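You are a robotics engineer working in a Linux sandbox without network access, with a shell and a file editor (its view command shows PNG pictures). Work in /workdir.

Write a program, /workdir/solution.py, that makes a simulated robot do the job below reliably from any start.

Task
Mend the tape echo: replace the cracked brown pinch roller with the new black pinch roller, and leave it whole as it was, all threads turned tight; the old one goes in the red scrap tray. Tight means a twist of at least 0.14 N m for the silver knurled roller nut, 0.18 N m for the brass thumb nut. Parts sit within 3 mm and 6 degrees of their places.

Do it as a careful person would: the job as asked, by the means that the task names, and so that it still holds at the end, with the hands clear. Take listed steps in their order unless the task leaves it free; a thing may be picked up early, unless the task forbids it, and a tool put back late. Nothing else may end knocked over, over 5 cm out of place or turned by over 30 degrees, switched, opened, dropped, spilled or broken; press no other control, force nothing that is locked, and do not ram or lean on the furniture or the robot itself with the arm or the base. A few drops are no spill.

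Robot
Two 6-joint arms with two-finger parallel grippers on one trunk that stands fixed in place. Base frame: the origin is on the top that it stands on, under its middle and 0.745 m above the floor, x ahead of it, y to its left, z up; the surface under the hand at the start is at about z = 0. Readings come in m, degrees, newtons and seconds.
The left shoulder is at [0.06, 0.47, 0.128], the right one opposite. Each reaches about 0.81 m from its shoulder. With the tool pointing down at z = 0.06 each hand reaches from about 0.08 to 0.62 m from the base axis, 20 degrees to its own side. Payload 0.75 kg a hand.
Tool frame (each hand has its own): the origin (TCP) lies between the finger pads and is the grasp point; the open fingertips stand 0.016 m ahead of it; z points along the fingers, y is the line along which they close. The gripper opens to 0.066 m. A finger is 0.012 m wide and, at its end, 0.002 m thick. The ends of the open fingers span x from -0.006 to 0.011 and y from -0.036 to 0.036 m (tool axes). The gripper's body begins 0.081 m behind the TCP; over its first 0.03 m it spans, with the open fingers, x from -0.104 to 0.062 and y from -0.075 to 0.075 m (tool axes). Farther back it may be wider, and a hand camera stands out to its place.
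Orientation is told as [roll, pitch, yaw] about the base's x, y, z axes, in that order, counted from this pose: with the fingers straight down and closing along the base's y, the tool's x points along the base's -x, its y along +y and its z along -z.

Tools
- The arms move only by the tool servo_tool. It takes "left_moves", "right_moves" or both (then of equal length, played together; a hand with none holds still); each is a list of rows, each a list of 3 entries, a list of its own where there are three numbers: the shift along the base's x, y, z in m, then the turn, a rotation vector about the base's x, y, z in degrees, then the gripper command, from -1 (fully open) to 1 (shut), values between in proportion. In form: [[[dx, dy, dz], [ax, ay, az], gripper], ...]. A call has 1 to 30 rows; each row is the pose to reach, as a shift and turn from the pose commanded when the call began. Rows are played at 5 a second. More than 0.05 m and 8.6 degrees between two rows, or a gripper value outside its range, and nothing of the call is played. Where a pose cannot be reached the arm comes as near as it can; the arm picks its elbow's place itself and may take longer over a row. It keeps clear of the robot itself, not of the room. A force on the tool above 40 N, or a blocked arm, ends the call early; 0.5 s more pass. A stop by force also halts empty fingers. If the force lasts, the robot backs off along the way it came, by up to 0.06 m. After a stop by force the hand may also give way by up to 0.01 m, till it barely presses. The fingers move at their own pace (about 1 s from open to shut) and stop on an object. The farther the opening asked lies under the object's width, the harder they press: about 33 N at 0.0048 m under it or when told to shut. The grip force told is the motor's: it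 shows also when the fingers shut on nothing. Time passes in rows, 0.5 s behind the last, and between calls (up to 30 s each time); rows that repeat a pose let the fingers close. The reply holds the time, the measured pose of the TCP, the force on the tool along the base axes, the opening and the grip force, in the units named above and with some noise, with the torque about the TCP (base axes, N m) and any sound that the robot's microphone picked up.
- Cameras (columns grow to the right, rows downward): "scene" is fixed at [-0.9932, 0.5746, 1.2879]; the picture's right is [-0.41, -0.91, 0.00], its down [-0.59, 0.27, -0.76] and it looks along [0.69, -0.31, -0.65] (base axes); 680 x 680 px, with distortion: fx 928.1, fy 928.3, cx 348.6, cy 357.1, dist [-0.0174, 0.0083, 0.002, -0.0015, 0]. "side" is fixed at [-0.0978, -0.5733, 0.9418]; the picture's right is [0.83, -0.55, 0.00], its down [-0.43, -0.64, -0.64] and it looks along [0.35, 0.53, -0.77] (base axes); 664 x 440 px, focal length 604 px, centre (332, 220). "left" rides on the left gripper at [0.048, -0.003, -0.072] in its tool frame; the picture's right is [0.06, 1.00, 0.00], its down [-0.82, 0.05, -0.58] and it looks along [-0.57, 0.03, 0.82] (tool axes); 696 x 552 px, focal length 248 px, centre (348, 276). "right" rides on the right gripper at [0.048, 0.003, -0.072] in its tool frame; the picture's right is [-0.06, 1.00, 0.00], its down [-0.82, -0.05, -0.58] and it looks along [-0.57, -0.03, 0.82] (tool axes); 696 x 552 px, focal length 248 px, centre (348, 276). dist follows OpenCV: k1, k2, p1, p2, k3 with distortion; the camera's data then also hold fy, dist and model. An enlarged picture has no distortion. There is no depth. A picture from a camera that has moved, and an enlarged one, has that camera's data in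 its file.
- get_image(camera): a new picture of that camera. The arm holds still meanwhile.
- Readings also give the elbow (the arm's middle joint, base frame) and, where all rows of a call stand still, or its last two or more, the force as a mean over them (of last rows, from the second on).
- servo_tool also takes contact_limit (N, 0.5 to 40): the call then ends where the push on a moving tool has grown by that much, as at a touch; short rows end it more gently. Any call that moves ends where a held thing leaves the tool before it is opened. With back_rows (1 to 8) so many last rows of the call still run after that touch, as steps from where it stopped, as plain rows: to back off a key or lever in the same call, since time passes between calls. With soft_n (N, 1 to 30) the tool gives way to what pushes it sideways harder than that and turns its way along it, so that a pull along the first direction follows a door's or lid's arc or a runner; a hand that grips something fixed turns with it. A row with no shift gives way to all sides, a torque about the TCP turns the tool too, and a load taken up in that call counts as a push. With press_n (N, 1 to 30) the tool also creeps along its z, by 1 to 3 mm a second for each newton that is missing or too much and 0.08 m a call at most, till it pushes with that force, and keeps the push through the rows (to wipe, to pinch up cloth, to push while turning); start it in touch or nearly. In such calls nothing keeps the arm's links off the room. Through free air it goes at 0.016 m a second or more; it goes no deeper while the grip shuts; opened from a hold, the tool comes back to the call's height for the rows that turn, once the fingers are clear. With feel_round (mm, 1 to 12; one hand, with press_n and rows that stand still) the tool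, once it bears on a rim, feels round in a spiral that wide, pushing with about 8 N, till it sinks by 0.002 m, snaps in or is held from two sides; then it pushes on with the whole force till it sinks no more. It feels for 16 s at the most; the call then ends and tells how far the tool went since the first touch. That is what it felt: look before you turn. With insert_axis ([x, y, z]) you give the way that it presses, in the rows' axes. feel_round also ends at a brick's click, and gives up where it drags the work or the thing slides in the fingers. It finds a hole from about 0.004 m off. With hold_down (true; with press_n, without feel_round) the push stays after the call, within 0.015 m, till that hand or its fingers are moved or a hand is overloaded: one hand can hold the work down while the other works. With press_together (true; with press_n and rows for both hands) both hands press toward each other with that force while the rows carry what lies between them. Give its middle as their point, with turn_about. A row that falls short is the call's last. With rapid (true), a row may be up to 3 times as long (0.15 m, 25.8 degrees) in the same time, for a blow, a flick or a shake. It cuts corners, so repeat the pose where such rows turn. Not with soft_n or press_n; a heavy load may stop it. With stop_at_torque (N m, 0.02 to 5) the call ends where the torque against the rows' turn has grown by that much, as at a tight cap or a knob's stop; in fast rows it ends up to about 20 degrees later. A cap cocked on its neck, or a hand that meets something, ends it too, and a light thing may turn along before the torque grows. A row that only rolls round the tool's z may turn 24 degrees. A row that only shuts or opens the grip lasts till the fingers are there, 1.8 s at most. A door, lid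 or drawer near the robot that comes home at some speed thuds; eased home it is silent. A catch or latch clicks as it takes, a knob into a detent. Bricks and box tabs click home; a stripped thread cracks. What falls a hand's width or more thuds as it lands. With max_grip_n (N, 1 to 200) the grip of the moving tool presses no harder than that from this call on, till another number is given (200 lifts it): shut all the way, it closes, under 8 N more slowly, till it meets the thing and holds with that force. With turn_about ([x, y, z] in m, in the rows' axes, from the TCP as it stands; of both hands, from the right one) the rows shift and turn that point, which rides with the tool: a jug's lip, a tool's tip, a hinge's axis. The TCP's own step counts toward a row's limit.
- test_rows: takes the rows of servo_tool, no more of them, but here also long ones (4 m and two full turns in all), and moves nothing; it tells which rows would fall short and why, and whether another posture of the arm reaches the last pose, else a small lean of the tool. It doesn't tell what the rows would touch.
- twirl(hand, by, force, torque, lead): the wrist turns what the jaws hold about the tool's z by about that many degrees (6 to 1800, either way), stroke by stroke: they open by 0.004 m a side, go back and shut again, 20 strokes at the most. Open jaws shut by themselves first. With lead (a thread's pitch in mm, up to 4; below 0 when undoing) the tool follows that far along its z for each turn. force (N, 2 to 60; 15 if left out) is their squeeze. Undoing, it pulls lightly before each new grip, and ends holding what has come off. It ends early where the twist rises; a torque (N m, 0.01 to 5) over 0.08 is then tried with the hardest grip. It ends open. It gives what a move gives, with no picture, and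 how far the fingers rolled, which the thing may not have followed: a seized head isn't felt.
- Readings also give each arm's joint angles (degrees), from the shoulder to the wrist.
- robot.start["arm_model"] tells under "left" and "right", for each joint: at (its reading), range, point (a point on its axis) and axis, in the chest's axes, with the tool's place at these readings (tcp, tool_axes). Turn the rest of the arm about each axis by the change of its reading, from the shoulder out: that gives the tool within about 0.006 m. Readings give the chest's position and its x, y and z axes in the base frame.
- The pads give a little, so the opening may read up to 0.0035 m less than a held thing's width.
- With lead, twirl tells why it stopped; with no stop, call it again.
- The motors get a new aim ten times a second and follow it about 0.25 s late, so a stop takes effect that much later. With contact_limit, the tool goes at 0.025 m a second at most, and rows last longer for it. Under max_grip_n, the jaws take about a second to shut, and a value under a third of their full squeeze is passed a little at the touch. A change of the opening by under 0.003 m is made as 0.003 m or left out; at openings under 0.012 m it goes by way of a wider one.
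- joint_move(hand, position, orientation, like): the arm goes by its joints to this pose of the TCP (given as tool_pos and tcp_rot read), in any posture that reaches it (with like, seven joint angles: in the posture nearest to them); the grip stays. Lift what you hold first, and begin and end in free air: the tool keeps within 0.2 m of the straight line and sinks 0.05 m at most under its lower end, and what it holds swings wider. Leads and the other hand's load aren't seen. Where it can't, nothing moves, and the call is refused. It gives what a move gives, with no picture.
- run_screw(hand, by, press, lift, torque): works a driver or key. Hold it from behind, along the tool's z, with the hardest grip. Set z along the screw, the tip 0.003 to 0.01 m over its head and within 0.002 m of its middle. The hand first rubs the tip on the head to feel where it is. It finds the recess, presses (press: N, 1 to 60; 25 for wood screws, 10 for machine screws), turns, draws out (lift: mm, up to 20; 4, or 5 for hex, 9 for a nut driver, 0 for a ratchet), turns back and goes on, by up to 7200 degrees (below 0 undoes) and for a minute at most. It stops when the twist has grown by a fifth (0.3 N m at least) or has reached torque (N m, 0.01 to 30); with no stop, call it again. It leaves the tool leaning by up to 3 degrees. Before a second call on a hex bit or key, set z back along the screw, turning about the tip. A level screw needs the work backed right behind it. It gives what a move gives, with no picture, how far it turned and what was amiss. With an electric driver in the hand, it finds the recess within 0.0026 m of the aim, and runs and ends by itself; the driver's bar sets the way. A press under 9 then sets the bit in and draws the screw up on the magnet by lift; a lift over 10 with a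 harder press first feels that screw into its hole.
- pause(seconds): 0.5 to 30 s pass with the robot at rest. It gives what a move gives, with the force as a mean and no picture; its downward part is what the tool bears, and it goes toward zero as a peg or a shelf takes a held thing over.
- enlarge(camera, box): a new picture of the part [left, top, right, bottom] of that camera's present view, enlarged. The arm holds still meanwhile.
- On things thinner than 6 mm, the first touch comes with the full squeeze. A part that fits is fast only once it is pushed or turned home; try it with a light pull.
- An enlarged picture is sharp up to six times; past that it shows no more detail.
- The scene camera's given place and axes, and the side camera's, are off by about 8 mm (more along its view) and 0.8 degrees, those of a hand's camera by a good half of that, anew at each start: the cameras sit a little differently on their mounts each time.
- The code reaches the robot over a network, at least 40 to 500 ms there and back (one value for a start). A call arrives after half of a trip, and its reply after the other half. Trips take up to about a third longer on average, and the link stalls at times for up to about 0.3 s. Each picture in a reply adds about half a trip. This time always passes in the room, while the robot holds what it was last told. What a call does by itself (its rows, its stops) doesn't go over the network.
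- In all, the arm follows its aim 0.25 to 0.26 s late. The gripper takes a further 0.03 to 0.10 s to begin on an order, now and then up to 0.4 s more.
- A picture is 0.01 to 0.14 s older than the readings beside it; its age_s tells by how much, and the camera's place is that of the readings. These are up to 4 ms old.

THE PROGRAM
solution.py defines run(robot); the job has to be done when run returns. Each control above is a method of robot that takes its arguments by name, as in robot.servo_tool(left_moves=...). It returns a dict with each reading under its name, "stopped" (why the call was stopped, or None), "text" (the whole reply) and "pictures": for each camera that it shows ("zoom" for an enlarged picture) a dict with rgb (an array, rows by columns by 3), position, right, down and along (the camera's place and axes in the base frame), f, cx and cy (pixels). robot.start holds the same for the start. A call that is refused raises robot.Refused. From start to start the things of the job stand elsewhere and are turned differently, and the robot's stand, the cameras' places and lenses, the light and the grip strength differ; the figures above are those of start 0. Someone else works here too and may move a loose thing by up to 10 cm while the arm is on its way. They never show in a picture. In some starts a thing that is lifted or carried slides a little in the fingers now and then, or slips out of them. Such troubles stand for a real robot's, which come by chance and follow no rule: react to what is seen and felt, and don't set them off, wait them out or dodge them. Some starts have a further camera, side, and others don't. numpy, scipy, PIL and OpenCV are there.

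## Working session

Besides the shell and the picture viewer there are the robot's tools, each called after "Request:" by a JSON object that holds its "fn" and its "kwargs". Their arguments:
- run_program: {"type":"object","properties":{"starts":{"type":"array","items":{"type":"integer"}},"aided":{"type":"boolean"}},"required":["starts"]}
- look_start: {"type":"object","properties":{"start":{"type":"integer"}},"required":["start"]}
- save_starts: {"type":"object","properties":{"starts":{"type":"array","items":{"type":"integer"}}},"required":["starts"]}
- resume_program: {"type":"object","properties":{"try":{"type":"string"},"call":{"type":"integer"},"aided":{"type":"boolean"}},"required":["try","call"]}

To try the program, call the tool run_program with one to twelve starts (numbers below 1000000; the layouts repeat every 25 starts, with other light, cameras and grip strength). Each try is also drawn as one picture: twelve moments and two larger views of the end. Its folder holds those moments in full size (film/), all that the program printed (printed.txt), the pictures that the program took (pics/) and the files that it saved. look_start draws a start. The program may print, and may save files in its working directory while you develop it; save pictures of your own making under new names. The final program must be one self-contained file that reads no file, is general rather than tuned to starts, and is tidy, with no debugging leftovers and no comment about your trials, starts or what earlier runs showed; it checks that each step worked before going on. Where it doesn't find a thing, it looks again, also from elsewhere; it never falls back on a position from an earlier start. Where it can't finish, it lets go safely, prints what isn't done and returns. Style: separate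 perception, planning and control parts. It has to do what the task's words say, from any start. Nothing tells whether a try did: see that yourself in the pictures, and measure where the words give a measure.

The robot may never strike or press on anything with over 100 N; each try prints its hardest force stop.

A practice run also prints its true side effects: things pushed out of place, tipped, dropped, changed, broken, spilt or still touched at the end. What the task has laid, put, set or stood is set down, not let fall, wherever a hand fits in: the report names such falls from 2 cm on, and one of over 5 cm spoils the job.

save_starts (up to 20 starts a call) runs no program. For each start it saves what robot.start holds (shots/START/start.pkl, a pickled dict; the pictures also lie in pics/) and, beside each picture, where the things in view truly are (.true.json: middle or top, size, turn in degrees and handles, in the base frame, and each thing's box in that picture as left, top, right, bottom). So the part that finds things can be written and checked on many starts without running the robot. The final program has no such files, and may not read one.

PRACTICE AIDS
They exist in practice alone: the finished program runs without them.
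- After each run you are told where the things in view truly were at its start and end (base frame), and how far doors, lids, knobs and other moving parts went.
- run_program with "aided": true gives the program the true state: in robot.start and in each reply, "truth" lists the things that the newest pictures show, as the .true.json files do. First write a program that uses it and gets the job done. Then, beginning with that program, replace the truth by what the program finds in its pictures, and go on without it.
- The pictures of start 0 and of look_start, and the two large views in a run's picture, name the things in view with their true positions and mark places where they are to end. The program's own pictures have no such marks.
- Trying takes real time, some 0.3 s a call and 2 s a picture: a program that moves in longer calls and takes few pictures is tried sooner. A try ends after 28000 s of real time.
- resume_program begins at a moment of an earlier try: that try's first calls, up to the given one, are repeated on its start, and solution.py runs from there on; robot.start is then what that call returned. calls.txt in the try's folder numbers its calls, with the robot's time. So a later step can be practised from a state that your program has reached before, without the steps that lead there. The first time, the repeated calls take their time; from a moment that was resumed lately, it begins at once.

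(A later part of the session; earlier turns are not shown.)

```bash
cd /workdir && cat src/c_models.py src/e_hand.py src/dev.py
```

```text
# ======================================================================
# Perception: what the things look like
# ======================================================================

FINGERTIP = 0.016          # the fingers' ends, ahead of the TCP
FULL_OPENING = 0.066


def finger_edges(opening):
    """The silhouette of both fingers as their hand's camera sees it, in the tool's frame."""
    one = np.vstack([line((0.0091, 0.00015, 0.0159), (-0.0007, 0.00015, 0.0159), 0.0011, 0.002),
                     line((-0.0007, 0.00015, 0.0159), (-0.0136, 0.0037, -0.020), 0.0018, 0.002),
                     line((0.0091, 0.0024, 0.0159), (0.0148, 0.0141, -0.012), 0.0015, 0.002)])
    one[:, 1] += opening / 2
    return np.vstack([one, one * [1, -1, 1, 1, -1, 1]])


def finger_hulls(opening):
    """Convex bodies in the tool's frame that hide what the fingers and their carriages hide."""
    blade = np.array([(0.0091, 0, 0.016), (0.0091, 0.0024, 0.016), (-0.0007, 0, 0.016), (-0.0007, 0.0024, 0.016),
                      (0.0195, 0.024, -0.035), (0.0195, 0.001, -0.035), (-0.0215, 0.0045, -0.042),
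                      (-0.0215, 0.03, -0.042)])
    carriage = np.array([(x, y, z) for x, z in ((0.022, -0.036), (0.024, -0.056), (-0.06, -0.05), (-0.06, -0.075))
                         for y in (0.002, 0.12)])
    return [(part + [0, opening / 2, 0]) * [1, side, 1] for part in (blade, carriage) for side in (1, -1)]


# The deck's frame lies on the table under the middle of the lid, x pointing away from the knobs.
DECK = (-0.109, 0.061, -0.135, 0.135)
DECK_TOP = 0.070
LID = (-0.050, 0.050, -0.093, 0.093)
LID_TOP = 0.125
STUDS = ((0.0, 0.076), (0.0, -0.076))


def deck_model(lid=True, nuts=(0, 1)):
    edges = [outline(*DECK, DECK_TOP - 0.0012)]
    boxes = []
    if lid:
        edges.append(outline(*LID, LID_TOP))
        boxes += [((-0.0495, -0.0925, DECK_TOP), (0.0495, 0.0925, LID_TOP - 0.0005)),
                  ((-0.008, -0.028, LID_TOP), (0.008, 0.028, 0.148))]
    for i in nuts:
        x, y = STUDS[i]
        edges.append(ring((x, y, 0.136), 0.0137, 20))
        boxes.append(((x - 0.014, y - 0.014, LID_TOP), (x + 0.014, y + 0.014, 0.1355)))
    edges = np.vstack(edges)
    return lambda eye: edges[~blocked(edges[:, :3], eye, boxes)]


# ======================================================================
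# Control: one arm, its true pose and its motions
# ======================================================================

class Kinematics:
    """The arm's six turning joints, from the model that the robot tells."""

    JOINTS = [0, 1, 3, 4, 5, 6]

    def __init__(self, start, side):
        model = start["arm_model"][side]
        chest = pose(start["chest position"], np.array(start["chest axes"]).T)
        axes = np.array(model["axis"])[self.JOINTS] @ chest[:3, :3].T
        self.axes = axes / np.linalg.norm(axes, axis=1)[:, None]
        self.points = carry(chest, np.array(model["point"])[self.JOINTS])
        self.rest = np.radians(model["at"])[self.JOINTS]
        self.limits = np.radians(model["range"])[self.JOINTS]
        self.tool = chest @ pose(model["tcp"], Rotation.from_matrix(np.array(model["tool_axes"]).T).as_matrix())
        self.shoulder = self.points[1]

    def forward(self, joints):
        """The tool's pose and the Jacobian."""
        chain, points, axes = np.eye(4), [], []
        for point, axis, rotation in zip(self.points, self.axes, turn(self.axes * (joints - self.rest)[:, None])):
            points.append(carry(chain, point))
            axes.append(chain[:3, :3] @ axis)
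            chain = chain @ pose(point - rotation @ point, rotation)
        tool = chain @ self.tool
        return tool, np.hstack([np.cross(axes, tool[:3, 3] - np.array(points)), axes]).T

    def inverse(self, goal, joints):
        """The joint angles near the given ones that come closest to a pose."""
        for _ in range(40):
            tool, jacobian = self.forward(joints)
            step = np.linalg.solve(jacobian.T @ jacobian + 1e-5 * np.eye(6), jacobian.T @ twist(goal, tool))
            joints = np.clip(joints + step / max(1, abs(step).max() / 0.4), *self.limits.T)
            if abs(step).max() < 1e-5:
                break
        return joints


class Friction:
    """Tracks, joint by joint, how far the command leads the joint and the lead that starts it moving."""

    USUAL = np.radians([0.24, 0.85, 0.5, 0.25, 0.33, 0.15])

    def __init__(self):
        self.state = np.stack([np.zeros(6), self.USUAL], 1)
        self.covariance = np.array([np.diag([(0.7 * b) ** 2, (0.25 * b) ** 2]) for b in self.USUAL])

    @property
    def lead(self):
        return self.state[:, 0]

    @property
    def band(self):
        return np.clip(self.state[:, 1], 0.4 * self.USUAL, 2.5 * self.USUAL)

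    def learn(self, push, peak, final, moved):
        """push: the share of the band asked for; peak, final: the command's changes; moved: the joints'."""
        for j, usual in enumerate(self.USUAL):
            covariance = self.covariance[j]
            if abs(push[j]) > 0.6:
                sense = np.array([1.0, -push[j]])
                gain = covariance @ sense / (sense @ covariance @ sense + (0.2 * usual) ** 2)
                self.state[j] += gain * (moved[j] - peak[j] - sense @ self.state[j])
                covariance -= np.outer(gain, sense @ covariance)
            covariance += np.diag([(0.08 * usual) ** 2, (0.015 * usual) ** 2])
        self.state[:, 0] = np.clip(self.lead + final - moved, -1.5 * self.band, 1.5 * self.band)

    def assume(self, lead, doubt):
        self.state[:, 0] = lead
        self.covariance[:, 0, 0] = (doubt * self.USUAL) ** 2
        self.covariance[:, 0, 1] = self.covariance[:, 1, 0] = 0


class Hand:
    """One arm. Poses going in and out are true ones: the readings corrected by what the camera saw."""

    def __init__(self, robot, side):
        self.robot, self.side = robot, side
        self.arm = Kinematics(robot.start, side)
        self.friction = Friction()
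        self.offsets = np.zeros(6)
        self.slack = np.zeros(6)
        self.command = -1.0
        self._take(robot.start)
        self.told_mount = inv(self.read) @ Picture(robot.start["pictures"][side]).told
        self.mount = self.told_mount

    # ---- readings

    def _take(self, reply):
        self.reply = reply
        rotation = Rotation.from_euler("xyz", self._reading("tcp_rot"), degrees=True).as_matrix()
        self.read = pose(self._reading("tool_pos"), rotation @ FINGERS_DOWN)
        self.joints = self.arm.inverse(self.read, np.radians(self._reading("joint angles"))[self.arm.JOINTS])
        return reply

    def _reading(self, name):
        return self.reply[f"{self.side}_{name}"]

    @property
    def opening(self):
        return self._reading("gripper_width")

    @property
    def modelled(self):
        """The pose that the readings and the joints' offsets give."""
        plain = self.arm.forward(self.joints)[0]
        return twisted(self.read, twist(self.arm.forward(self.joints + self.offsets)[0], plain))

    @property
    def pose(self):
        return twisted(self.modelled, self.slack)

    @property
    def position(self):
        return self.pose[:3, 3]

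    def _to_read(self, goal):
        """The reading and the joint angles at which the tool truly is at the goal."""
        goal = twisted(goal, -self.slack)
        true_joints = self.arm.inverse(goal, self.joints + self.offsets)
        joints = true_joints - self.offsets
        return twisted(goal, twist(self.arm.forward(joints)[0], self.arm.forward(true_joints)[0])), joints

    def reaches(self, goal):
        joints = self.arm.inverse(goal, self.joints)
        miss = twist(goal, self.arm.forward(joints)[0])
        return norm(miss[:3]) < 0.001 and norm(miss[3:]) < 0.01 and joints[2] > np.radians(15)

    # ---- pictures

    def look(self, masked=True):
        picture = Picture(self.robot.get_image(camera=self.side)["pictures"][self.side])
        self.read = picture.told @ inv(self.told_mount)
        self.joints = self.arm.inverse(self.read, self.joints)
        picture.camera = self.pose @ self.mount
        if masked:
            for hull in finger_hulls(self.opening):
                picture.cover(carry(inv(self.mount), hull))
        return picture

    # ---- motions

    def _play(self, steps, **options):
        """Plays rows, given as twists from the pose commanded so far."""
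        rows = [[step[:3].tolist(), np.degrees(step[3:]).tolist(), self.command] for step in steps]
        return self._take(self.robot.servo_tool(**{f"{self.side}_moves": rows}, **options))

    def call(self, tool, **arguments):
        """Runs one of the robot's own routines, which leaves the command at an unknown lead."""
        reply = self._take(getattr(self.robot, tool)(hand=self.side, **arguments))
        self.friction.assume(np.zeros(6), 1.0)
        return reply

    def move(self, *goals, speed=0.035, **options):
        """Goes along straight legs, leading each joint through its friction at the end."""
        start, start_joints = self.read, self.joints
        path, joints = [start], [start_joints]
        for goal in goals:
            reading, angles = self._to_read(goal)
            leg = twist(reading, path[-1])
            count = int(np.ceil(max(norm(leg[:3]) / speed, norm(leg[3:]) / np.radians(7), 1e-6)))
            path += [twisted(path[-1], leg * k / count) for k in range(1, count + 1)]
        if len(path) > 27:
            self.move(twisted(self.pose, twist(path[24], start)), speed=speed, **options)
            return self.move(*goals, speed=speed, **options)
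        last_step = angles - self.arm.inverse(path[max(0, len(path) - 3)], angles)
        jacobian = self.arm.forward(angles)[1]
        push = np.tanh(last_step / (0.3 * self.friction.USUAL))
        lead = self.friction.lead.copy()
        commanded = twisted(start, self.arm.forward(start_joints)[1] @ lead)
        ahead = jacobian @ (push * self.friction.band)
        path = path[1:-2] + [twisted(p, ahead) for p in path[1:][-2:] + path[-1:] * 2] + path[-1:]
        reply = self._play([twist(p, commanded) for p in path], **options)
        if reply["stopped"]:
            self.friction.assume(np.zeros(6), 1.0)
        else:
            final = angles - start_joints - lead
            if abs(final).max() > 0.1:
                self.friction.assume(lead, 0.4)
            self.friction.learn(push, final + push * self.friction.band, final, self.joints - start_joints)
        return reply

    def settle(self, goal, tolerance=0.0005, tries=4):
        """Nudges the tool until the readings put it at the goal."""
        for _ in range(tries):
            if self.miss(goal) < tolerance:
                break
            self.move(goal, speed=0.012)
        return self.miss(goal)

    def miss(self, goal):
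        """The distance to a goal, with height and turns counting for less than sideways shifts."""
        return norm(twist(goal, self.pose) * [1, 1, 0.6, 0.04, 0.04, 0.04])

    def grip(self, opening, force=None):
        self.command = float(np.clip(1 - 2 * opening / FULL_OPENING, -1, 1))
        options = {"max_grip_n": force} if force else {}
        self._play([np.zeros(6)], **options)
        return self.opening


import pickle as _pickle, time as _time
class Logged:
    def __init__(self, robot):
        self._r = robot; self.start = robot.start; self.Refused = robot.Refused
        self._f = open('log.pkl','wb'); self.n = 0; self.truth = robot.start.get('truth')
        self._t = open('trace.txt','w'); self.clock = 0
        self._dump('start', {}, robot.start)
        globals()['DEV'] = self
    def _dump(self, name, kw, r):
        rr = {k:v for k,v in r.items() if k!='pictures'}
        rr['pictures'] = {c:{a:b for a,b in p.items() if a!='rgb'} for c,p in r.get('pictures',{}).items()}
        _pickle.dump((self.n,name,kw,rr), self._f); self._f.flush()
        if r.get('truth') is not None: self.truth = r['truth']
        self.clock = r.get('clock', self.clock)
    def note(self, *a):
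        a=[np.array2string(np.asarray(x),precision=2,suppress_small=True,max_line_width=200) if isinstance(x,np.ndarray) else ('%.3g'%x if isinstance(x,float) else x) for x in a]
        print(self.n,'%.0fs'%self.clock,*a,file=self._t,flush=True)
    def __getattr__(self, name):
        def call(**kw):
            self.n += 1
            r = getattr(self._r,name)(**kw)
            self._dump(name,kw,r)
            extra=[l for l in r['text'].split('\n') if not l.startswith(('left_','right_','clock','chest','left joints','right joints','taken')) and 'of its own' not in l]
            if r['stopped'] or extra: self.note('   <'+name+'>', 'STOP '+str(r['stopped']) if r['stopped'] else '', ' | '.join(extra)[:400])
            return r
        return call
def mm(tw): return np.r_[tw[:3]*1000,np.degrees(tw[3:])]
def true_things(name): return [t for t in DEV.truth if t['name']==name]
```

```bash
cd /workdir && cat src/x1.py src/x2.py ana.py; ls runs shots
```

```text
def calibrate_mount(hand):
    picture = hand.look(masked=False)
    fit = Fit(picture, lambda eye: finger_edges(FULL_OPENING), inv(hand.told_mount), [.005,.004,.006,.006,.006,.006], hand.told_mount[:3,3]).search((8,6,6,4,4,3,2,2,1.4,1)).refine()
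    hand.mount = inv(fit.pose)
    DEV.note('mount', mm(twist(hand.mount, hand.told_mount)), fit.matched, fit.share)
class Site:
    def __init__(s, hand, deck): s.hand=hand; s.deck=deck; s.deck0=deck; s.fixes=[]; s.model=deck_model()
    def fix(s, wide=False):
        h=s.hand; p=h.look()
        spread=[.008]*3+[.05]*3 if wide else [.002]*3+[.012]*3
        fit=Fit(p,s.model,inv(p.camera)@s.deck,spread,carry(inv(s.deck),h.position))
        fit.search((10,8,8,6,6,4,4,3,3,2,2,1.4,1) if wide else (3,3,2,2,1.4,1)).refine()
        seen=inv(fit.pose)@inv(h.mount)
        DEV.note('fix',mm(fit.state),fit.matched,fit.share,fit.doubt*1000)
        if fit.share<0.5 or fit.doubt>0.0015: return p
        s.fixes.append((h.joints.copy(),twist(h.read,h.arm.forward(h.joints)[0]),seen))
        def res(x):
            D=flat_pose(s.deck0[:3,3]+[x[6],x[7],0],yaw_of(s.deck0)+x[8])
            return np.concatenate([twist(twisted(h.arm.forward(q+x[:6])[0],e),D@T)/([.001]*3+[.008]*3) for q,e,T in s.fixes]+[x/[.02,.015,.02,.05,.05,.04,.02,.02,.1]])
        x=least_squares(res,np.zeros(9),loss='soft_l1').x
        h.offsets=x[:6]; s.deck=flat_pose(s.deck0[:3,3]+[x[6],x[7],0],yaw_of(s.deck0)+x[8])
        h.slack=twist(s.deck@seen,h.modelled)
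        DEV.note('    off',np.degrees(x[:6]),'slack',mm(h.slack))
        return p
    def at(s,x,y,z,yaw=0,pitch=0): return s.deck@down_pose((x,y,z),np.radians(yaw),np.radians(pitch))
def st(h,tag=''):
    r=h.reply;d=h.side
    DEV.note(tag,'pose',mm(twist(inv(S.deck)@h.pose,down_pose((0,0,0),0))),'F',r[d+'_ft_force'],'M',r[d+'_moment'],r[d+'_gripper_width'],r[d+'_grasp_force'])
def servo(h,f,tol=.0005,n=3):
    for i in range(n):
        g=f()
        for k in range(4):
            if h.miss(g)<tol: break
            h.move(g,speed=.012); DEV.note('      nudge',mm(twist(h.pose,g)),np.degrees(h.friction.band))
        S.fix()
        if h.miss(f())<1.5*tol: break
def zoom(h,box=(248,150,448,310)): h.robot.enlarge(camera=h.side,box=list(box))
def begin(robot):
    global S
    robot=Logged(robot); h=Hand(robot,'right')
    lid=true_things('green deck lid')[0]
    S=Site(h,flat_pose(lid['centre'][:2]+[0],np.radians(lid['yaw']+90)))
    h.move(S.at(-.02,0,.27)); calibrate_mount(h); S.fix(True)
    h.move(S.at(0,0,.22)); S.fix()
    return robot,h
def roll(h, to_deg, lift=0.0, first=(), rate=23.5, **opt):
    by = np.radians(to_deg) - h.joints[5]
    jac = h.arm.forward(h.joints + h.friction.lead)[1]
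    axis = jac[3:, 5]
    n = int(np.ceil(abs(by)/np.radians(rate)))
    steps = list(first)+[np.r_[0,0,lift*k/n, axis*by*k/n] for k in range(1,n+1)]
    return h._play(steps, **opt)
def nuts(): return [(t['centre'],t['yaw'],t['tilt']) for t in true_things('brass thumb nut')]
def unscrew(h,x,y,z0,width,force=15):
    travel=0
    for k in range(16):
        h.command=1.0; q0=h.joints[5]
        roll(h,-165,first=[np.zeros(6)],max_grip_n=force)
        travel+=abs(h.joints[5]-q0)/2/np.pi*.001
        st(h,'stroke %d travel %.1f'%(k,travel*1000)); DEV.note('      ',nuts())
        if travel>.006:
            z=h.position[2]
            h._play([np.r_[0,0,.008,0,0,0]]*3); rise=h.position[2]-z; st(h,'   pull %.1f'%(rise*1000))
            if rise>.0025: return True
            h._play([np.r_[0,0,-.008,0,0,0]])
        h.command=1-2*(width+.008)/.066
        roll(h,165,first=[np.zeros(6)]); st(h,'   back')
        g=S.deck@down_pose((x,y,z0+travel),yaw_of(inv(S.deck)@h.pose))
        if h.miss(g)>.001: h.settle(g,.0008,2); st(h,'   settled')
def lower(h,depth,limit=6):
    z=h.position[2]
    r=h._play([np.r_[0,0,-depth*k/8,0,0,0] for k in range(1,9)],contact_limit=limit); h.friction.assume(np.zeros(6),1)
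    st(h,'lowered %.1f'%((z-h.position[2])*1000))
def run(robot):
    robot,h=begin(robot)
    yaw0=yaw_of(S.deck)
    for i,(x,y) in enumerate(STUDS):
        h.move(S.at(x,y,.19)); S.fix()
        h.grip(.044)
        h.move(S.at(x,y,.165)); S.fix()
        servo(h,lambda:S.at(x+.001,y,.143),.001,1); st(h,'at nut')
        unscrew(h,x,y,.143,.0274)
        S.model=deck_model(nuts=[1] if i==0 else [])
        h.move(raised(h.pose,.03)); h.look(); zoom(h); DEV.note(nuts())
        roll(h,np.degrees(h.joints[0]-yaw0)); h.move(S.at(x,y,.185)); S.fix(); zoom(h); DEV.note(nuts())
        h.move(S.at(x,y,.20))
        P=(.35,-.36-.07*i)
        h.move(down_pose((*P,.2),0),down_pose((*P,.035),0)); h.look()
        lower(h,.03); DEV.note(nuts())
        h.grip(.044); h.move(raised(h.pose,.025)); h.look(); zoom(h); DEV.note(nuts())
        h.move(down_pose((*P,.2),0))
    h.move(S.at(0,0,.2)); h.grip(.066); S.fix(); zoom(h)
    h.move(S.at(0,0,.17)); S.fix()
    servo(h,lambda:S.at(.002,0,.144),.001,1)
    h.grip(0,30); st(h,'lid gripped'); h.look()
    for z in (.16,.19,.22,.25):
        h.move(S.at(.002,0,z),speed=.012); st(h); h.look(); DEV.note(true_things('green deck lid'))
    h.move(down_pose((.27,-.62,.25),0),down_pose((.27,-.62,.09),0)); h.look()
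    lower(h,.03); DEV.note(true_things('green deck lid'))
    h.grip(.066); h.move(raised(h.pose,.06)); h.look(); h.move(down_pose((.27,-.62,.22),0)); h.look()
    S.model=deck_model(lid=False,nuts=[])
    h.move(S.at(0,0,.24)); S.fix(); h.move(S.at(.02,0,.19)); S.fix(); h.move(S.at(-.05,0,.2,0,-25)); S.fix(); h.move(S.at(0,0,.2,90)); S.fix()
    DEV.note(DEV.truth)
    _pickle.dump((S.deck,S.deck0,S.fixes,h.offsets,h.mount,h.told_mount,h.slack,robot.start['arm_model']),open('state.pkl','wb'))
import pickle, glob, json, os, re, numpy as np, cv2
from scipy.spatial.transform import Rotation as Rot
np.set_printoptions(precision=4,suppress=True,linewidth=170)
R0=np.diag([-1.,1,-1])
def rot_of(rpy): return Rot.from_euler('xyz',rpy,degrees=True).as_matrix()@R0
def load_log(run):
    out=[];f=open(run+'/log.pkl','rb')
    while True:
        try: out.append(pickle.load(f))
        except EOFError: break
    files=sorted(glob.glob(run+'/pics/*.png'))
    files=[x for x in files if not os.path.basename(x).startswith('000')]
    k=0
    for n,name,kw,r in out:
        for c,p in r['pictures'].items():
            if name=='start': p['file']=f'{run}/pics/000_{c}.png'
            else:
                p['file']=files[k] if k<len(files) else None;k+=1
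    return out
def rgb(p): return cv2.imread(p['file'])[:,:,::-1].copy()
def T_of(R,p):
    T=np.eye(4);T[:3,:3]=R;T[:3,3]=p;return T
def cam_T(p):
    R=np.array([p['right'],p['down'],p['along']]).T
    u,_,v=np.linalg.svd(R);return T_of(u@v,p['position'])
def tool_T(r,s='right'): return T_of(rot_of(r[s+'_tcp_rot']),r[s+'_tool_pos'])
def Rz(a): return Rot.from_euler('z',a,degrees=True).as_matrix()
def thing(r,name): return [t for t in r['truth'] if t['name']==name]
def app(T,P): return np.asarray(P)@T[:3,:3].T+T[:3,3]
def proj(p,T,P):
    Q=(np.asarray(P)-T[:3,3])@T[:3,:3]
    return Q[...,:2]/Q[...,2:]*p['f']+[p['cx'],p['cy']]
def rv(R): return Rot.from_matrix(R[:3,:3]).as_rotvec(degrees=True)
def axes_of(st,q,side='right'):
    am=st['arm_model'][side];chest=np.array(st['chest position']);T=np.eye(4);pts=[];ax=[]
    for j in (0,1,3,4,5,6):
        a=np.array(am['axis'][j]);a/=np.linalg.norm(a);c=np.array(am['point'][j])+chest
        pts.append(app(T,c));ax.append(T[:3,:3]@a)
        R=Rot.from_rotvec(a*np.radians(q[j]-am['at'][j])).as_matrix();T=T@T_of(R,c-R@c)
    return np.array(pts),np.array(ax)
def jac(st,r,side='right'):
    pts,ax=axes_of(st,r[side+'_joint angles'],side)
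    return np.vstack([np.cross(ax,np.array(r[side+'_tool_pos'])-pts).T,ax.T])
def scatter(x,y,c=None,title='',W=300,H=220,line=False):
    im=np.full((H,W,3),255,np.uint8);x=np.array(x,float);y=np.array(y,float)
    x0,x1,y0,y1=x.min(),x.max()+1e-9,y.min(),y.max()+1e-9
    U=lambda a,b:(int(35+(a-x0)/(x1-x0)*(W-42)),int(H-15-(b-y0)/(y1-y0)*(H-32)))
    for v in np.linspace(y0,y1,5): cv2.line(im,U(x0,v),U(x1,v),(220,220,220));cv2.putText(im,'%.2g'%v,(0,U(x0,v)[1]+3),0,.33,(0,0,0))
    cv2.putText(im,title,(40,11),0,.4,(0,0,0));cv2.putText(im,'%.3g'%x0,(30,H-2),0,.33,(0,0,0));cv2.putText(im,'%.3g'%x1,(W-35,H-2),0,.33,(0,0,0))
    if line: cv2.polylines(im,[np.int32([U(a,b) for a,b in zip(x,y)])],False,(150,150,150))
    for i,(a,b) in enumerate(zip(x,y)):
        k=0 if c is None else c[i]
        cv2.circle(im,U(a,b),2,(0,0,255) if k>0 else (255,0,0) if k<0 else (130,130,130),-1)
    return im
runs:
002_start6
003_start0
003_start10
003_start6
004_start6
005_start6
006_start6

shots:
0
1
10
11
12
13
14
15
16
17
18
19
2
3
4
5
6
7
8
9
```

```bash
cd /workdir && cat runs/006_start6/trace.txt | cut -c1-210 | head -130; ls runs/006_start6 runs/006_start6/pics | head -80
```

```text
2 3s mount [-5.46  3.46  2.23  0.    0.09  0.16] 98 1
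3 3s fix [-1.13  0.11 -2.47 -0.17  0.82 -2.59] 268 0.924 0.459
3 3s     off [ 0.09 -0.17 -0.28 -0.41 -0.27 -0.33] slack [-0.    0.    0.03  0.   -0.01  0.01]
5 6s fix [-0.01  1.7   0.53 -0.16 -0.23 -0.08] 171 0.838 0.357
5 6s     off [ 0.04 -0.1  -0.3  -0.29 -0.29 -1.3 ] slack [ 0.29 -0.64 -0.21  0.02  0.14  0.07]
7 9s fix [-1.57 -0.57  0.22 -0.25  0.42 -0.02] 161 0.904 0.264
7 9s     off [ 0.   -0.03 -0.36 -0.31 -0.44 -2.44] slack [ 0.13  0.03 -0.23  0.29 -0.1   0.07]
10 13s fix [ 0.3  -0.16  0.31 -0.14  0.19  0.  ] 115 0.891 0.209
10 13s     off [ 0.01  0.05 -0.43 -0.32 -0.58 -2.46] slack [-0.11  0.04 -0.36  0.38 -0.16  0.05]
11 15s       nudge [ 0.28 -0.3  -0.95 -0.04 -0.06 -0.38] [0.17 0.79 0.25 0.25 0.36 0.12]
12 15s fix [ 0.3  -0.21 -0.2   0.03  0.06  0.01] 102 0.911 0.142
12 15s     off [ 0.01  0.07 -0.45 -0.34 -0.68 -2.4 ] slack [-0.31  0.09 -0.11  0.29 -0.17  0.03]
12 15s at nut pose [  1.49  75.44 142.01  -0.13  -0.16  -0.37] F [0.8, 1.3, 0.7] M [0.01, 0.05, 0.01] 0.0441 0.1
13 20s stroke 0 travel 0.6 pose [  -0.03   76.4   143.46   -1.44   -1.61 -146.07] F [-1.9, -2.3, -0.2] M [0.2, -0.04, -0.05] 0.0262 12.8
13 20s        [([0.197, -0.093, 0.131], 128.0, 0), ([0.257, -0.233, 0.131], -67.0, 0)]
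14 24s    back pose [   0.44   78.04  142.63   -2.1    -0.82 -113.53] F [-0.1, 4.0, 4.2] M [-0.08, 0.02, -0.01] 0.035 0.1
16 27s    settled pose [  -0.44   74.31  142.34   -0.23   -0.24 -114.01] F [-0.6, -0.6, -0.5] M [0.15, -0.08, -0.03] 0.0353 0.1
17 32s stroke 1 travel 1.5 pose [  -1.14   75.58  143.22   -0.44   -1.22 -145.88] F [-0.7, 4.0, 7.3] M [-0.18, -0.03, -0.06] 0.0262 15.7
17 32s        [([0.197, -0.093, 0.132], 93.0, 0), ([0.257, -0.233, 0.131], -67.0, 0)]
18 36s    back pose [  -0.79   77.91  142.52   -0.53    0.27 -114.12] F [0.7, 7.2, 5.4] M [-0.01, -0.02, 0.06] 0.035 0.2
20 39s    settled pose [  -0.06   72.07  143.64   -0.28   -0.39 -114.61] F [-0.4, -2.3, -2.5] M [0.11, -0.09, -0.03] 0.035 0
21 44s stroke 2 travel 2.4 pose [  -1.07   75.76  145.94   -0.16   -1.26 -146.59] F [-0.7, 2.6, 5.0] M [-0.17, -0.03, -0.04] 0.0262 15.2
21 44s        [([0.197, -0.093, 0.133], 56.0, 0), ([0.257, -0.233, 0.131], -67.0, 0)]
22 48s    back pose [   1.62   75.58  142.5    -0.88   -0.1  -113.62] F [0.4, 4.6, -0.5] M [-0.01, 0.05, 0.02] 0.035 0
24 51s    settled pose [  -0.59   73.15  145.45   -0.09   -0.03 -113.91] F [-1.5, -1.6, -2.4] M [0.09, 0.0, 0.0] 0.035 0.1
25 55s stroke 3 travel 3.3 pose [  -1.29   76.07  147.96    0.27   -1.3  -145.99] F [0.3, 5.0, 4.3] M [-0.11, -0.01, -0.05] 0.0262 12.5
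25 55s        [([0.197, -0.093, 0.134], 20.0, 0), ([0.256, -0.233, 0.131], -67.0, 0)]
26 59s    back pose [   0.94   73.91  142.78   -1.31   -0.05 -114.32] F [2.8, 4.7, 0.1] M [-0.04, 0.03, -0.03] 0.0353 0
28 62s    settled pose [  -1.67   74.02  151.51    0.61   -0.01 -114.41] F [-0.3, 0.6, 1.4] M [-0.13, -0.01, 0.06] 0.0353 0
29 66s stroke 4 travel 4.2 pose [  -1.35   75.96  153.01    1.05   -1.1  -145.69] F [-0.1, 2.5, 6.3] M [-0.15, 0.0, -0.01] 0.0262 15.6
29 66s        [([0.197, -0.093, 0.135], -16.0, 0), ([0.256, -0.233, 0.131], -67.0, 0)]
30 70s    back pose [   0.08   75.03  144.8    -0.92   -0.25 -113.72] F [3.1, 5.2, 0.2] M [-0.09, 0.05, 0.01] 0.036 0
32 74s    settled pose [  -1.61   73.65  154.22    0.81    0.09 -113.81] F [0.8, 1.8, 0.5] M [-0.13, 0.03, -0.02] 0.036 0
33 77s    <servo_tool> STOP stopped in row 8 (right hand): the held thing left the tool; the commanded pose is now the measured one stopped in row 8 (right hand): the held thing left the tool; the commanded pos
33 77s stroke 5 travel 4.7 pose [ -2.71  72.49 159.2   -0.12   2.56  37.45] F [-0.4, -0.7, 0.2] M [-0.02, 0.0, 0.0] 0 0.1
33 77s        [([0.197, -0.093, 0.135], 82.0, 0), ([0.256, -0.233, 0.131], -67.0, 0)]
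34 80s    back pose [  -4.13   72.85  161.36   -5.57   -1.2  -115.57] F [-2.1, -4.3, -1.9] M [0.12, -0.11, -0.01] 0.035 0
36 83s    settled pose [   1.24   74.97  147.58    0.24   -0.05 -116.11] F [0.3, 1.3, -1.6] M [0.13, -0.08, -0.04] 0.035 0.1
37 88s stroke 6 travel 5.6 pose [  -0.66   76.22  148.94   -0.21   -1.02 -146.09] F [-1.2, 1.9, 4.6] M [-0.23, -0.07, -0.04] 0.0262 15.4
37 88s        [([0.197, -0.093, 0.136], 55.0, 0), ([0.256, -0.233, 0.131], -67.0, 0)]
38 92s    back pose [   2.17   74.23  144.98   -1.33    0.2  -114.13] F [3.5, 5.4, 0.5] M [-0.15, 0.06, -0.02] 0.035 0.1
40 95s    settled pose [  -0.87   75.42  151.41    0.71    0.04 -114.11] F [0.2, 0.8, 0.1] M [-0.07, -0.02, 0.0] 0.035 0.1
41 99s stroke 7 travel 6.5 pose [  -0.84   76.41  152.7     0.98   -1.38 -145.99] F [0.0, 1.9, 5.1] M [-0.2, -0.01, -0.02] 0.0262 12.4
41 99s        [([0.197, -0.093, 0.137], 21.0, 1), ([0.256, -0.233, 0.131], -67.0, 0)]
42 101s    pull 1.9 pose [  -1.39   76.4   154.6     0.83   -1.3  -145.49] F [-0.8, -1.4, -3.1] M [0.12, -0.08, -0.03] 0.0262 12.3
44 106s    back pose [   0.85   76.1   146.71   -0.88   -0.07 -114.22] F [2.6, 4.9, 0.7] M [-0.1, 0.1, -0.02] 0.0353 0.1
46 109s    settled pose [  -1.99   75.1   155.94    1.02    0.22 -114.21] F [0.2, 0.8, 1.8] M [-0.11, 0.08, 0.0] 0.0353 0
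47 113s stroke 8 travel 7.4 pose [  -0.03   76.8   155.73    1.46   -1.12 -146.3 ] F [1.8, 3.8, 6.5] M [-0.2, -0.04, -0.02] 0.0262 14.8
47 113s        [([0.197, -0.093, 0.137], -16.0, 1), ([0.256, -0.233, 0.131], -67.0, 0)]
48 115s    pull 1.9 pose [  -0.67   76.3   157.63    1.34   -1.16 -145.5 ] F [0.7, 0.7, -3.7] M [0.25, -0.1, 0.02] 0.0259 14.8
50 120s    back pose [   0.06   76.32  148.6    -1.02   -0.29 -114.12] F [2.7, 5.5, 0.3] M [-0.14, 0.05, 0.0] 0.036 0.2
52 123s    settled pose [  -2.19   74.64  158.05    1.18    0.18 -114.21] F [-0.1, 0.7, 0.1] M [-0.09, 0.06, -0.01] 0.036 0.1
53 126s    <servo_tool> STOP stopped in row 5 (right hand): the held thing left the tool; the commanded pose is now the measured one stopped in row 5 (right hand): the held thing left the tool; the commanded po
53 126s stroke 9 travel 7.6 pose [ -2.58  74.8  162.93   0.98   1.96 -25.2 ] F [-2.3, -3.0, 0.0] M [-0.03, -0.01, 0.03] 0 26
53 126s        [([0.196, -0.093, 0.136], 49.0, 0), ([0.256, -0.233, 0.131], -67.0, 0)]
54 127s    pull 3.4 pose [ -3.57  73.99 166.29   0.54   2.28 -25.19] F [-0.6, -2.1, -2.6] M [0.14, -0.06, 0.0] 0 25.6
57 129s [([0.196, -0.093, 0.136], 49.0, 0), ([0.256, -0.233, 0.131], -67.0, 0)]
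60 133s fix [-0.95  0.56 -0.51  0.02 -0.31  0.06] 115 0.943 0.372
60 133s     off [ 0.    0.03 -0.42 -0.31 -0.71 -2.52] slack [ 0.61 -0.06  0.32  0.12  0.09 -0.03]
61 133s [([0.196, -0.093, 0.136], 49.0, 0), ([0.256, -0.233, 0.131], -67.0, 0)]
65 142s    <servo_tool> STOP stopped in row 8 (right hand): the force on the tool changed by as much as was asked; the commanded pose now lies on the row's line, as far along as the tool got stopped in row 8 (r
65 142s lowered 23.5 pose [  35.19 -231.73   18.09    0.88   -1.16  -22.63] F [-0.2, 0.1, 5.0] M [-0.04, 0.07, 0.01] 0 25.7
65 142s [([0.196, -0.093, 0.136], 49.0, 0), ([0.256, -0.233, 0.131], -67.0, 0)]
69 146s [([0.196, -0.093, 0.136], 49.0, 0), ([0.256, -0.233, 0.131], -67.0, 0)]
72 151s fix [ 2.25 -1.9   1.47  0.98  0.12  0.06] 132 0.898 0.301
72 151s     off [ 0.01 -0.37  0.12 -0.39 -0.78 -2.71] slack [-0.9   0.72 -0.55 -0.64 -0.38 -0.08]
75 154s fix [ 0.03  0.05  0.01  0.1   0.12 -0.04] 113 0.911 0.244
75 154s     off [ 0.01 -0.56  0.37 -0.48 -0.8  -2.67] slack [-0.49  0.52 -0.3  -0.59 -0.5  -0.04]
76 157s       nudge [-0.33  0.05  0.92  0.03  0.07  0.04] [0.23 0.91 0.26 0.1  0.23 0.06]
77 157s fix [-0.05  0.34  0.38 -0.01 -0.02 -0.03] 108 0.947 0.157
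77 157s     off [ 0.02 -0.65  0.5  -0.56 -0.81 -2.59] slack [-0.18  0.18 -0.54 -0.52 -0.42 -0.03]
77 157s at nut pose [  1.13 -76.43 143.57   0.14   0.11   0.07] F [-0.1, 0.1, -0.5] M [0.01, -0.03, 0.03] 0.0434 0
78 161s stroke 0 travel 0.5 pose [  -0.14  -75.79  144.7    -2.53   -0.63 -167.25] F [-2.5, -1.8, -0.5] M [-0.04, -0.19, -0.04] 0.0262 12.6
78 161s        [([0.196, -0.093, 0.136], 49.0, 0), ([0.256, -0.233, 0.131], 107.0, 0)]
79 165s    back pose [   1.5   -75.52  143.7    -2.86    0.31 -134.59] F [1.8, 1.1, 0.4] M [-0.03, 0.06, -0.02] 0.0353 0.1
81 168s    settled pose [  -0.38  -77.09  143.73    0.03   -0.11 -135.13] F [-1.4, -1.5, -1.8] M [0.07, -0.07, 0.01] 0.0353 0
82 173s stroke 1 travel 1.4 pose [  -0.52  -75.91  144.86    0.15   -1.33 -166.02] F [-0.1, 0.9, 4.9] M [-0.26, -0.01, -0.01] 0.0262 16
82 173s        [([0.196, -0.093, 0.136], 49.0, 0), ([0.256, -0.233, 0.132], 74.0, 0)]
83 177s    back pose [   0.05  -75.85  142.33   -1.07   -0.1  -134.65] F [3.2, 3.1, 0.6] M [-0.09, 0.13, -0.01] 0.036 0
85 180s    settled pose [  -1.68  -77.08  145.32    0.07   -0.23 -135.03] F [0.4, 0.0, -0.6] M [-0.03, -0.01, 0.02] 0.036 0.1
86 185s stroke 2 travel 2.4 pose [  -1.9   -76.09  146.43   -0.13   -1.35 -166.23] F [-2.5, -0.8, 8.5] M [-0.25, 0.11, -0.02] 0.0262 15.2
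86 185s        [([0.196, -0.093, 0.136], 49.0, 0), ([0.256, -0.233, 0.133], 36.0, 0)]
87 189s    back pose [   0.26  -76.61  142.12   -1.22    0.23 -134.15] F [3.7, 3.9, 0.6] M [-0.08, 0.06, 0.0] 0.0353 0.1
89 192s    settled pose [  -2.51  -75.97  147.42    0.53   -0.07 -134.03] F [0.3, -1.0, -0.8] M [0.01, -0.01, 0.02] 0.0353 0.1
90 196s stroke 3 travel 3.3 pose [  -1.47  -75.84  148.94    0.45   -1.31 -166.22] F [0.5, 1.0, 6.5] M [-0.27, 0.08, -0.05] 0.0262 16.3
90 196s        [([0.196, -0.093, 0.136], 49.0, 0), ([0.256, -0.233, 0.134], 0.0, 0)]
91 200s    back pose [  -0.5   -76.62  144.71   -0.89    0.08 -134.05] F [3.4, 3.1, 1.2] M [-0.1, 0.12, 0.01] 0.036 0.1
93 203s    settled pose [  -1.93  -76.12  149.61    0.83    0.18 -133.83] F [0.3, 0.3, 0.2] M [-0.09, 0.05, -0.01] 0.036 0
94 208s stroke 4 travel 4.2 pose [  -1.56  -76.03  150.44    0.74   -1.14 -166.63] F [-0.2, -0.1, 6.5] M [-0.25, 0.11, -0.05] 0.0262 15.7
94 208s        [([0.196, -0.093, 0.136], 49.0, 0), ([0.256, -0.233, 0.135], -36.0, 0)]
95 212s    back pose [  -0.56  -75.73  145.51   -0.81    0.25 -134.25] F [3.4, 2.8, 0.3] M [-0.09, 0.12, -0.04] 0.036 0
97 215s    settled pose [  -2.29  -76.2   152.71    1.25    0.19 -134.22] F [-0.8, 0.7, 0.0] M [-0.02, -0.04, 0.01] 0.036 0.1
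98 219s stroke 5 travel 5.1 pose [  -1.04  -75.83  153.74    1.     -0.84 -165.93] F [-0.1, 1.2, 7.8] M [-0.18, 0.07, 0.01] 0.0262 12.8
98 219s        [([0.196, -0.093, 0.136], 49.0, 0), ([0.256, -0.233, 0.135], -72.0, 0)]
99 224s    back pose [  -1.14  -76.58  148.29   -0.68    0.3  -134.76] F [3.2, 3.9, 0.6] M [-0.07, 0.12, -0.02] 0.035 0.1
101 227s    settled pose [  -0.5   -76.31  153.33    1.19    0.04 -134.93] F [1.1, 2.0, 0.8] M [-0.03, 0.05, -0.01] 0.035 0
102 231s    <servo_tool> STOP stopped in row 14 (right hand): the held thing left the tool; the commanded pose is now the measured one stopped in row 14 (right hand): the held thing left the tool; the commanded
102 231s stroke 6 travel 5.8 pose [  9.71 -88.07 156.88  -3.97   3.17 131.68] F [0.6, -1.7, -1.0] M [0.09, -0.13, 0.01] 0 3.2
102 231s        [([0.196, -0.093, 0.136], 49.0, 0), ([0.256, -0.233, 0.136], 116.0, 0)]
103 235s    back pose [  -2.4   -68.62  156.     -2.58   -0.82 -133.18] F [-14.0, 11.8, 2.2] M [-0.01, 0.14, 0.2] 0.0322 0.1
105 238s    settled pose [  -2.14  -69.97  156.21    1.54    1.4  -132.61] F [-24.4, 15.2, 7.0] M [0.29, 0.06, 0.16] 0.0308 0
106 242s stroke 7 travel 6.7 pose [  16.26 -108.11  152.73   -0.81   -6.77 -170.15] F [6.0, -5.6, 10.4] M [-0.14, 0.13, -0.11] 0 18.4
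106 242s        [([0.212, -0.104, 0.136], 53.0, 0), ([0.281, -0.239, 0.136], 114.0, 0)]
107 244s    pull 0.9 pose [  13.77 -107.6   153.6    -1.66   -6.95 -169.42] F [2.9, -5.3, -3.2] M [0.03, -0.18, -0.03] 0 19.1
109 250s    back pose [  12.48  -98.15  145.86   -4.57   -2.93 -137.  ] F [3.5, 4.0, 1.0] M [-0.08, 0.15, 0.0] 0.035 0.1
111 254s    settled pose [   5.33  -85.3   154.49    1.47   -1.78 -137.61] F [16.9, -12.7, 0.3] M [-0.19, -0.34, -0.13] 0.0381 9.7
112 257s    <servo_tool> STOP stopped in row 6 (right hand): the held thing left the tool; the commanded pose is now the measured one stopped in row 6 (right hand): the held thing left the tool; the commanded p
112 257s stroke 8 travel 7.0 pose [ -8.11 -63.94 158.7   -1.99   2.69 -42.4 ] F [0.5, 1.2, 1.1] M [-0.1, 0.07, 0.01] 0 25.7
112 257s        [([0.201, -0.098, 0.136], 50.0, 0), ([0.262, -0.237, 0.136], 85.0, 0)]
113 259s    pull 2.8 pose [ -9.34 -64.52 161.46  -2.38   3.08 -42.38] F [-0.5, -1.6, -2.5] M [0.1, -0.1, -0.02] 0 25.8
116 260s [([0.201, -0.098, 0.136], 50.0, 0), ([0.262, -0.237, 0.136], 85.0, 0)]
119 264s fix [ 3.57 -8.4  -2.45  0.53 -0.5   0.47] 97 0.924 0.406
119 264s     off [ 0.02 -0.7   0.53 -0.62 -0.72 -2.55] slack [-6.44  6.46  1.78 -1.11 -0.18 -0.46]
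120 264s [([0.201, -0.098, 0.136], 50.0, 0), ([0.262, -0.237, 0.136], 85.0, 0)]
124 273s    <servo_tool> STOP stopped in row 8 (right hand): the force on the tool changed by as much as was asked; the commanded pose now lies on the row's line, as far along as the tool got stopped in row 8 (
124 273s lowered 19.2 pose [  10.2  -292.63   19.69    0.23   -1.38  -23.02] F [-1.2, -0.6, 8.3] M [0.01, 0.09, -0.04] 0 25.4
124 273s [([0.201, -0.098, 0.136], 50.0, 0), ([0.262, -0.237, 0.136], 85.0, 0)]
128 276s [([0.201, -0.098, 0.136], 50.0, 0), ([0.262, -0.237, 0.136], 85.0, 0)]
132 284s fix [-0.73  2.25  1.46 -1.01 -0.32 -0.03] 136 0.768 0.376
132 284s     off [ 0.03 -0.69  0.51 -0.59 -0.64 -2.51] slack [-4.77  4.56  0.24 -0.26  0.46 -0.39]
135 286s fix [ 0.16 -0.76  0.18  0.28  0.07 -0.01] 117 0.812 0.309
135 286s     off [ 0.04 -0.67  0.48 -0.59 -0.57 -2.47] slack [-5.08  5.06  0.04 -0.43  0.25 -0.34]
136 289s       nudge [ 0.55 -0.99  0.66 -0.02 -0.17 -0.44] [0.31 0.79 0.23 0.26 0.21 0.06]
137 290s       nudge [-1.74  0.51  0.64  0.16  0.21  0.16] [0.3  0.78 0.23 0.25 0.21 0.06]
138 292s       nudge [ 0.85 -0.69  0.96  0.01 -0.27  0.06] [0.3  0.78 0.23 0.23 0.21 0.06]
139 294s       nudge [-0.74 -0.38  0.66 -0.02 -0.17  0.06] [0.29 0.78 0.23 0.24 0.21 0.06]
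140 294s fix [ 0.77  0.04  0.82 -0.38  0.66  0.07] 88 0.838 0.276
140 294s     off [ 0.06 -0.66  0.49 -0.59 -0.61 -2.45] slack [-5.61  4.58 -0.73  0.15 -0.18 -0.38]
141 296s lid gripped pose [  0.31  -0.06 143.83   0.3   -0.81  -0.01] F [1.3, 2.2, 2.1] M [-0.25, 0.11, -0.03] 0.0553 33.2
143 298s  pose [ -0.84  -0.73 155.05   0.15   0.79  -0.04] F [-0.2, -0.8, -11.9] M [0.55, 0.21, -0.02] 0.056 33
runs/006_start6:
calls.txt
film
film.png
log.pkl
pics
printed.txt
solution.py
state.pkl
trace.txt

runs/006_start6/pics:
000_left.json
000_left.png
000_right.json
000_right.png
000_scene.json
000_scene.png
000_side.json
000_side.png
002_right.json
002_right.png
003_right.json
003_right.png
006_right.json
006_right.png
008_right.json
008_right.png
012_right.json
012_right.png
014_right.json
014_right.png
076_right.json
076_right.png
077_zoom.json
077_zoom.png
080_right.json
080_right.png
081_zoom.json
081_zoom.png
085_right.json
085_right.png
090_right.json
090_right.png
091_zoom.json
091_zoom.png
095_right.json
095_right.png
098_right.json
098_right.png
100_right.json
100_right.png
146_right.json
146_right.png
147_zoom.json
147_zoom.png
151_right.json
151_right.png
152_zoom.json
152_zoom.png
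155_right.json
155_right.png
159_right.json
159_right.png
160_zoom.json
160_zoom.png
165_right.json
165_right.png
166_zoom.json
166_zoom.png
168_right.json
168_right.png
173_right.json
173_right.png
176_right.json
176_right.png
178_right.json
178_right.png
180_right.json
180_right.png
```

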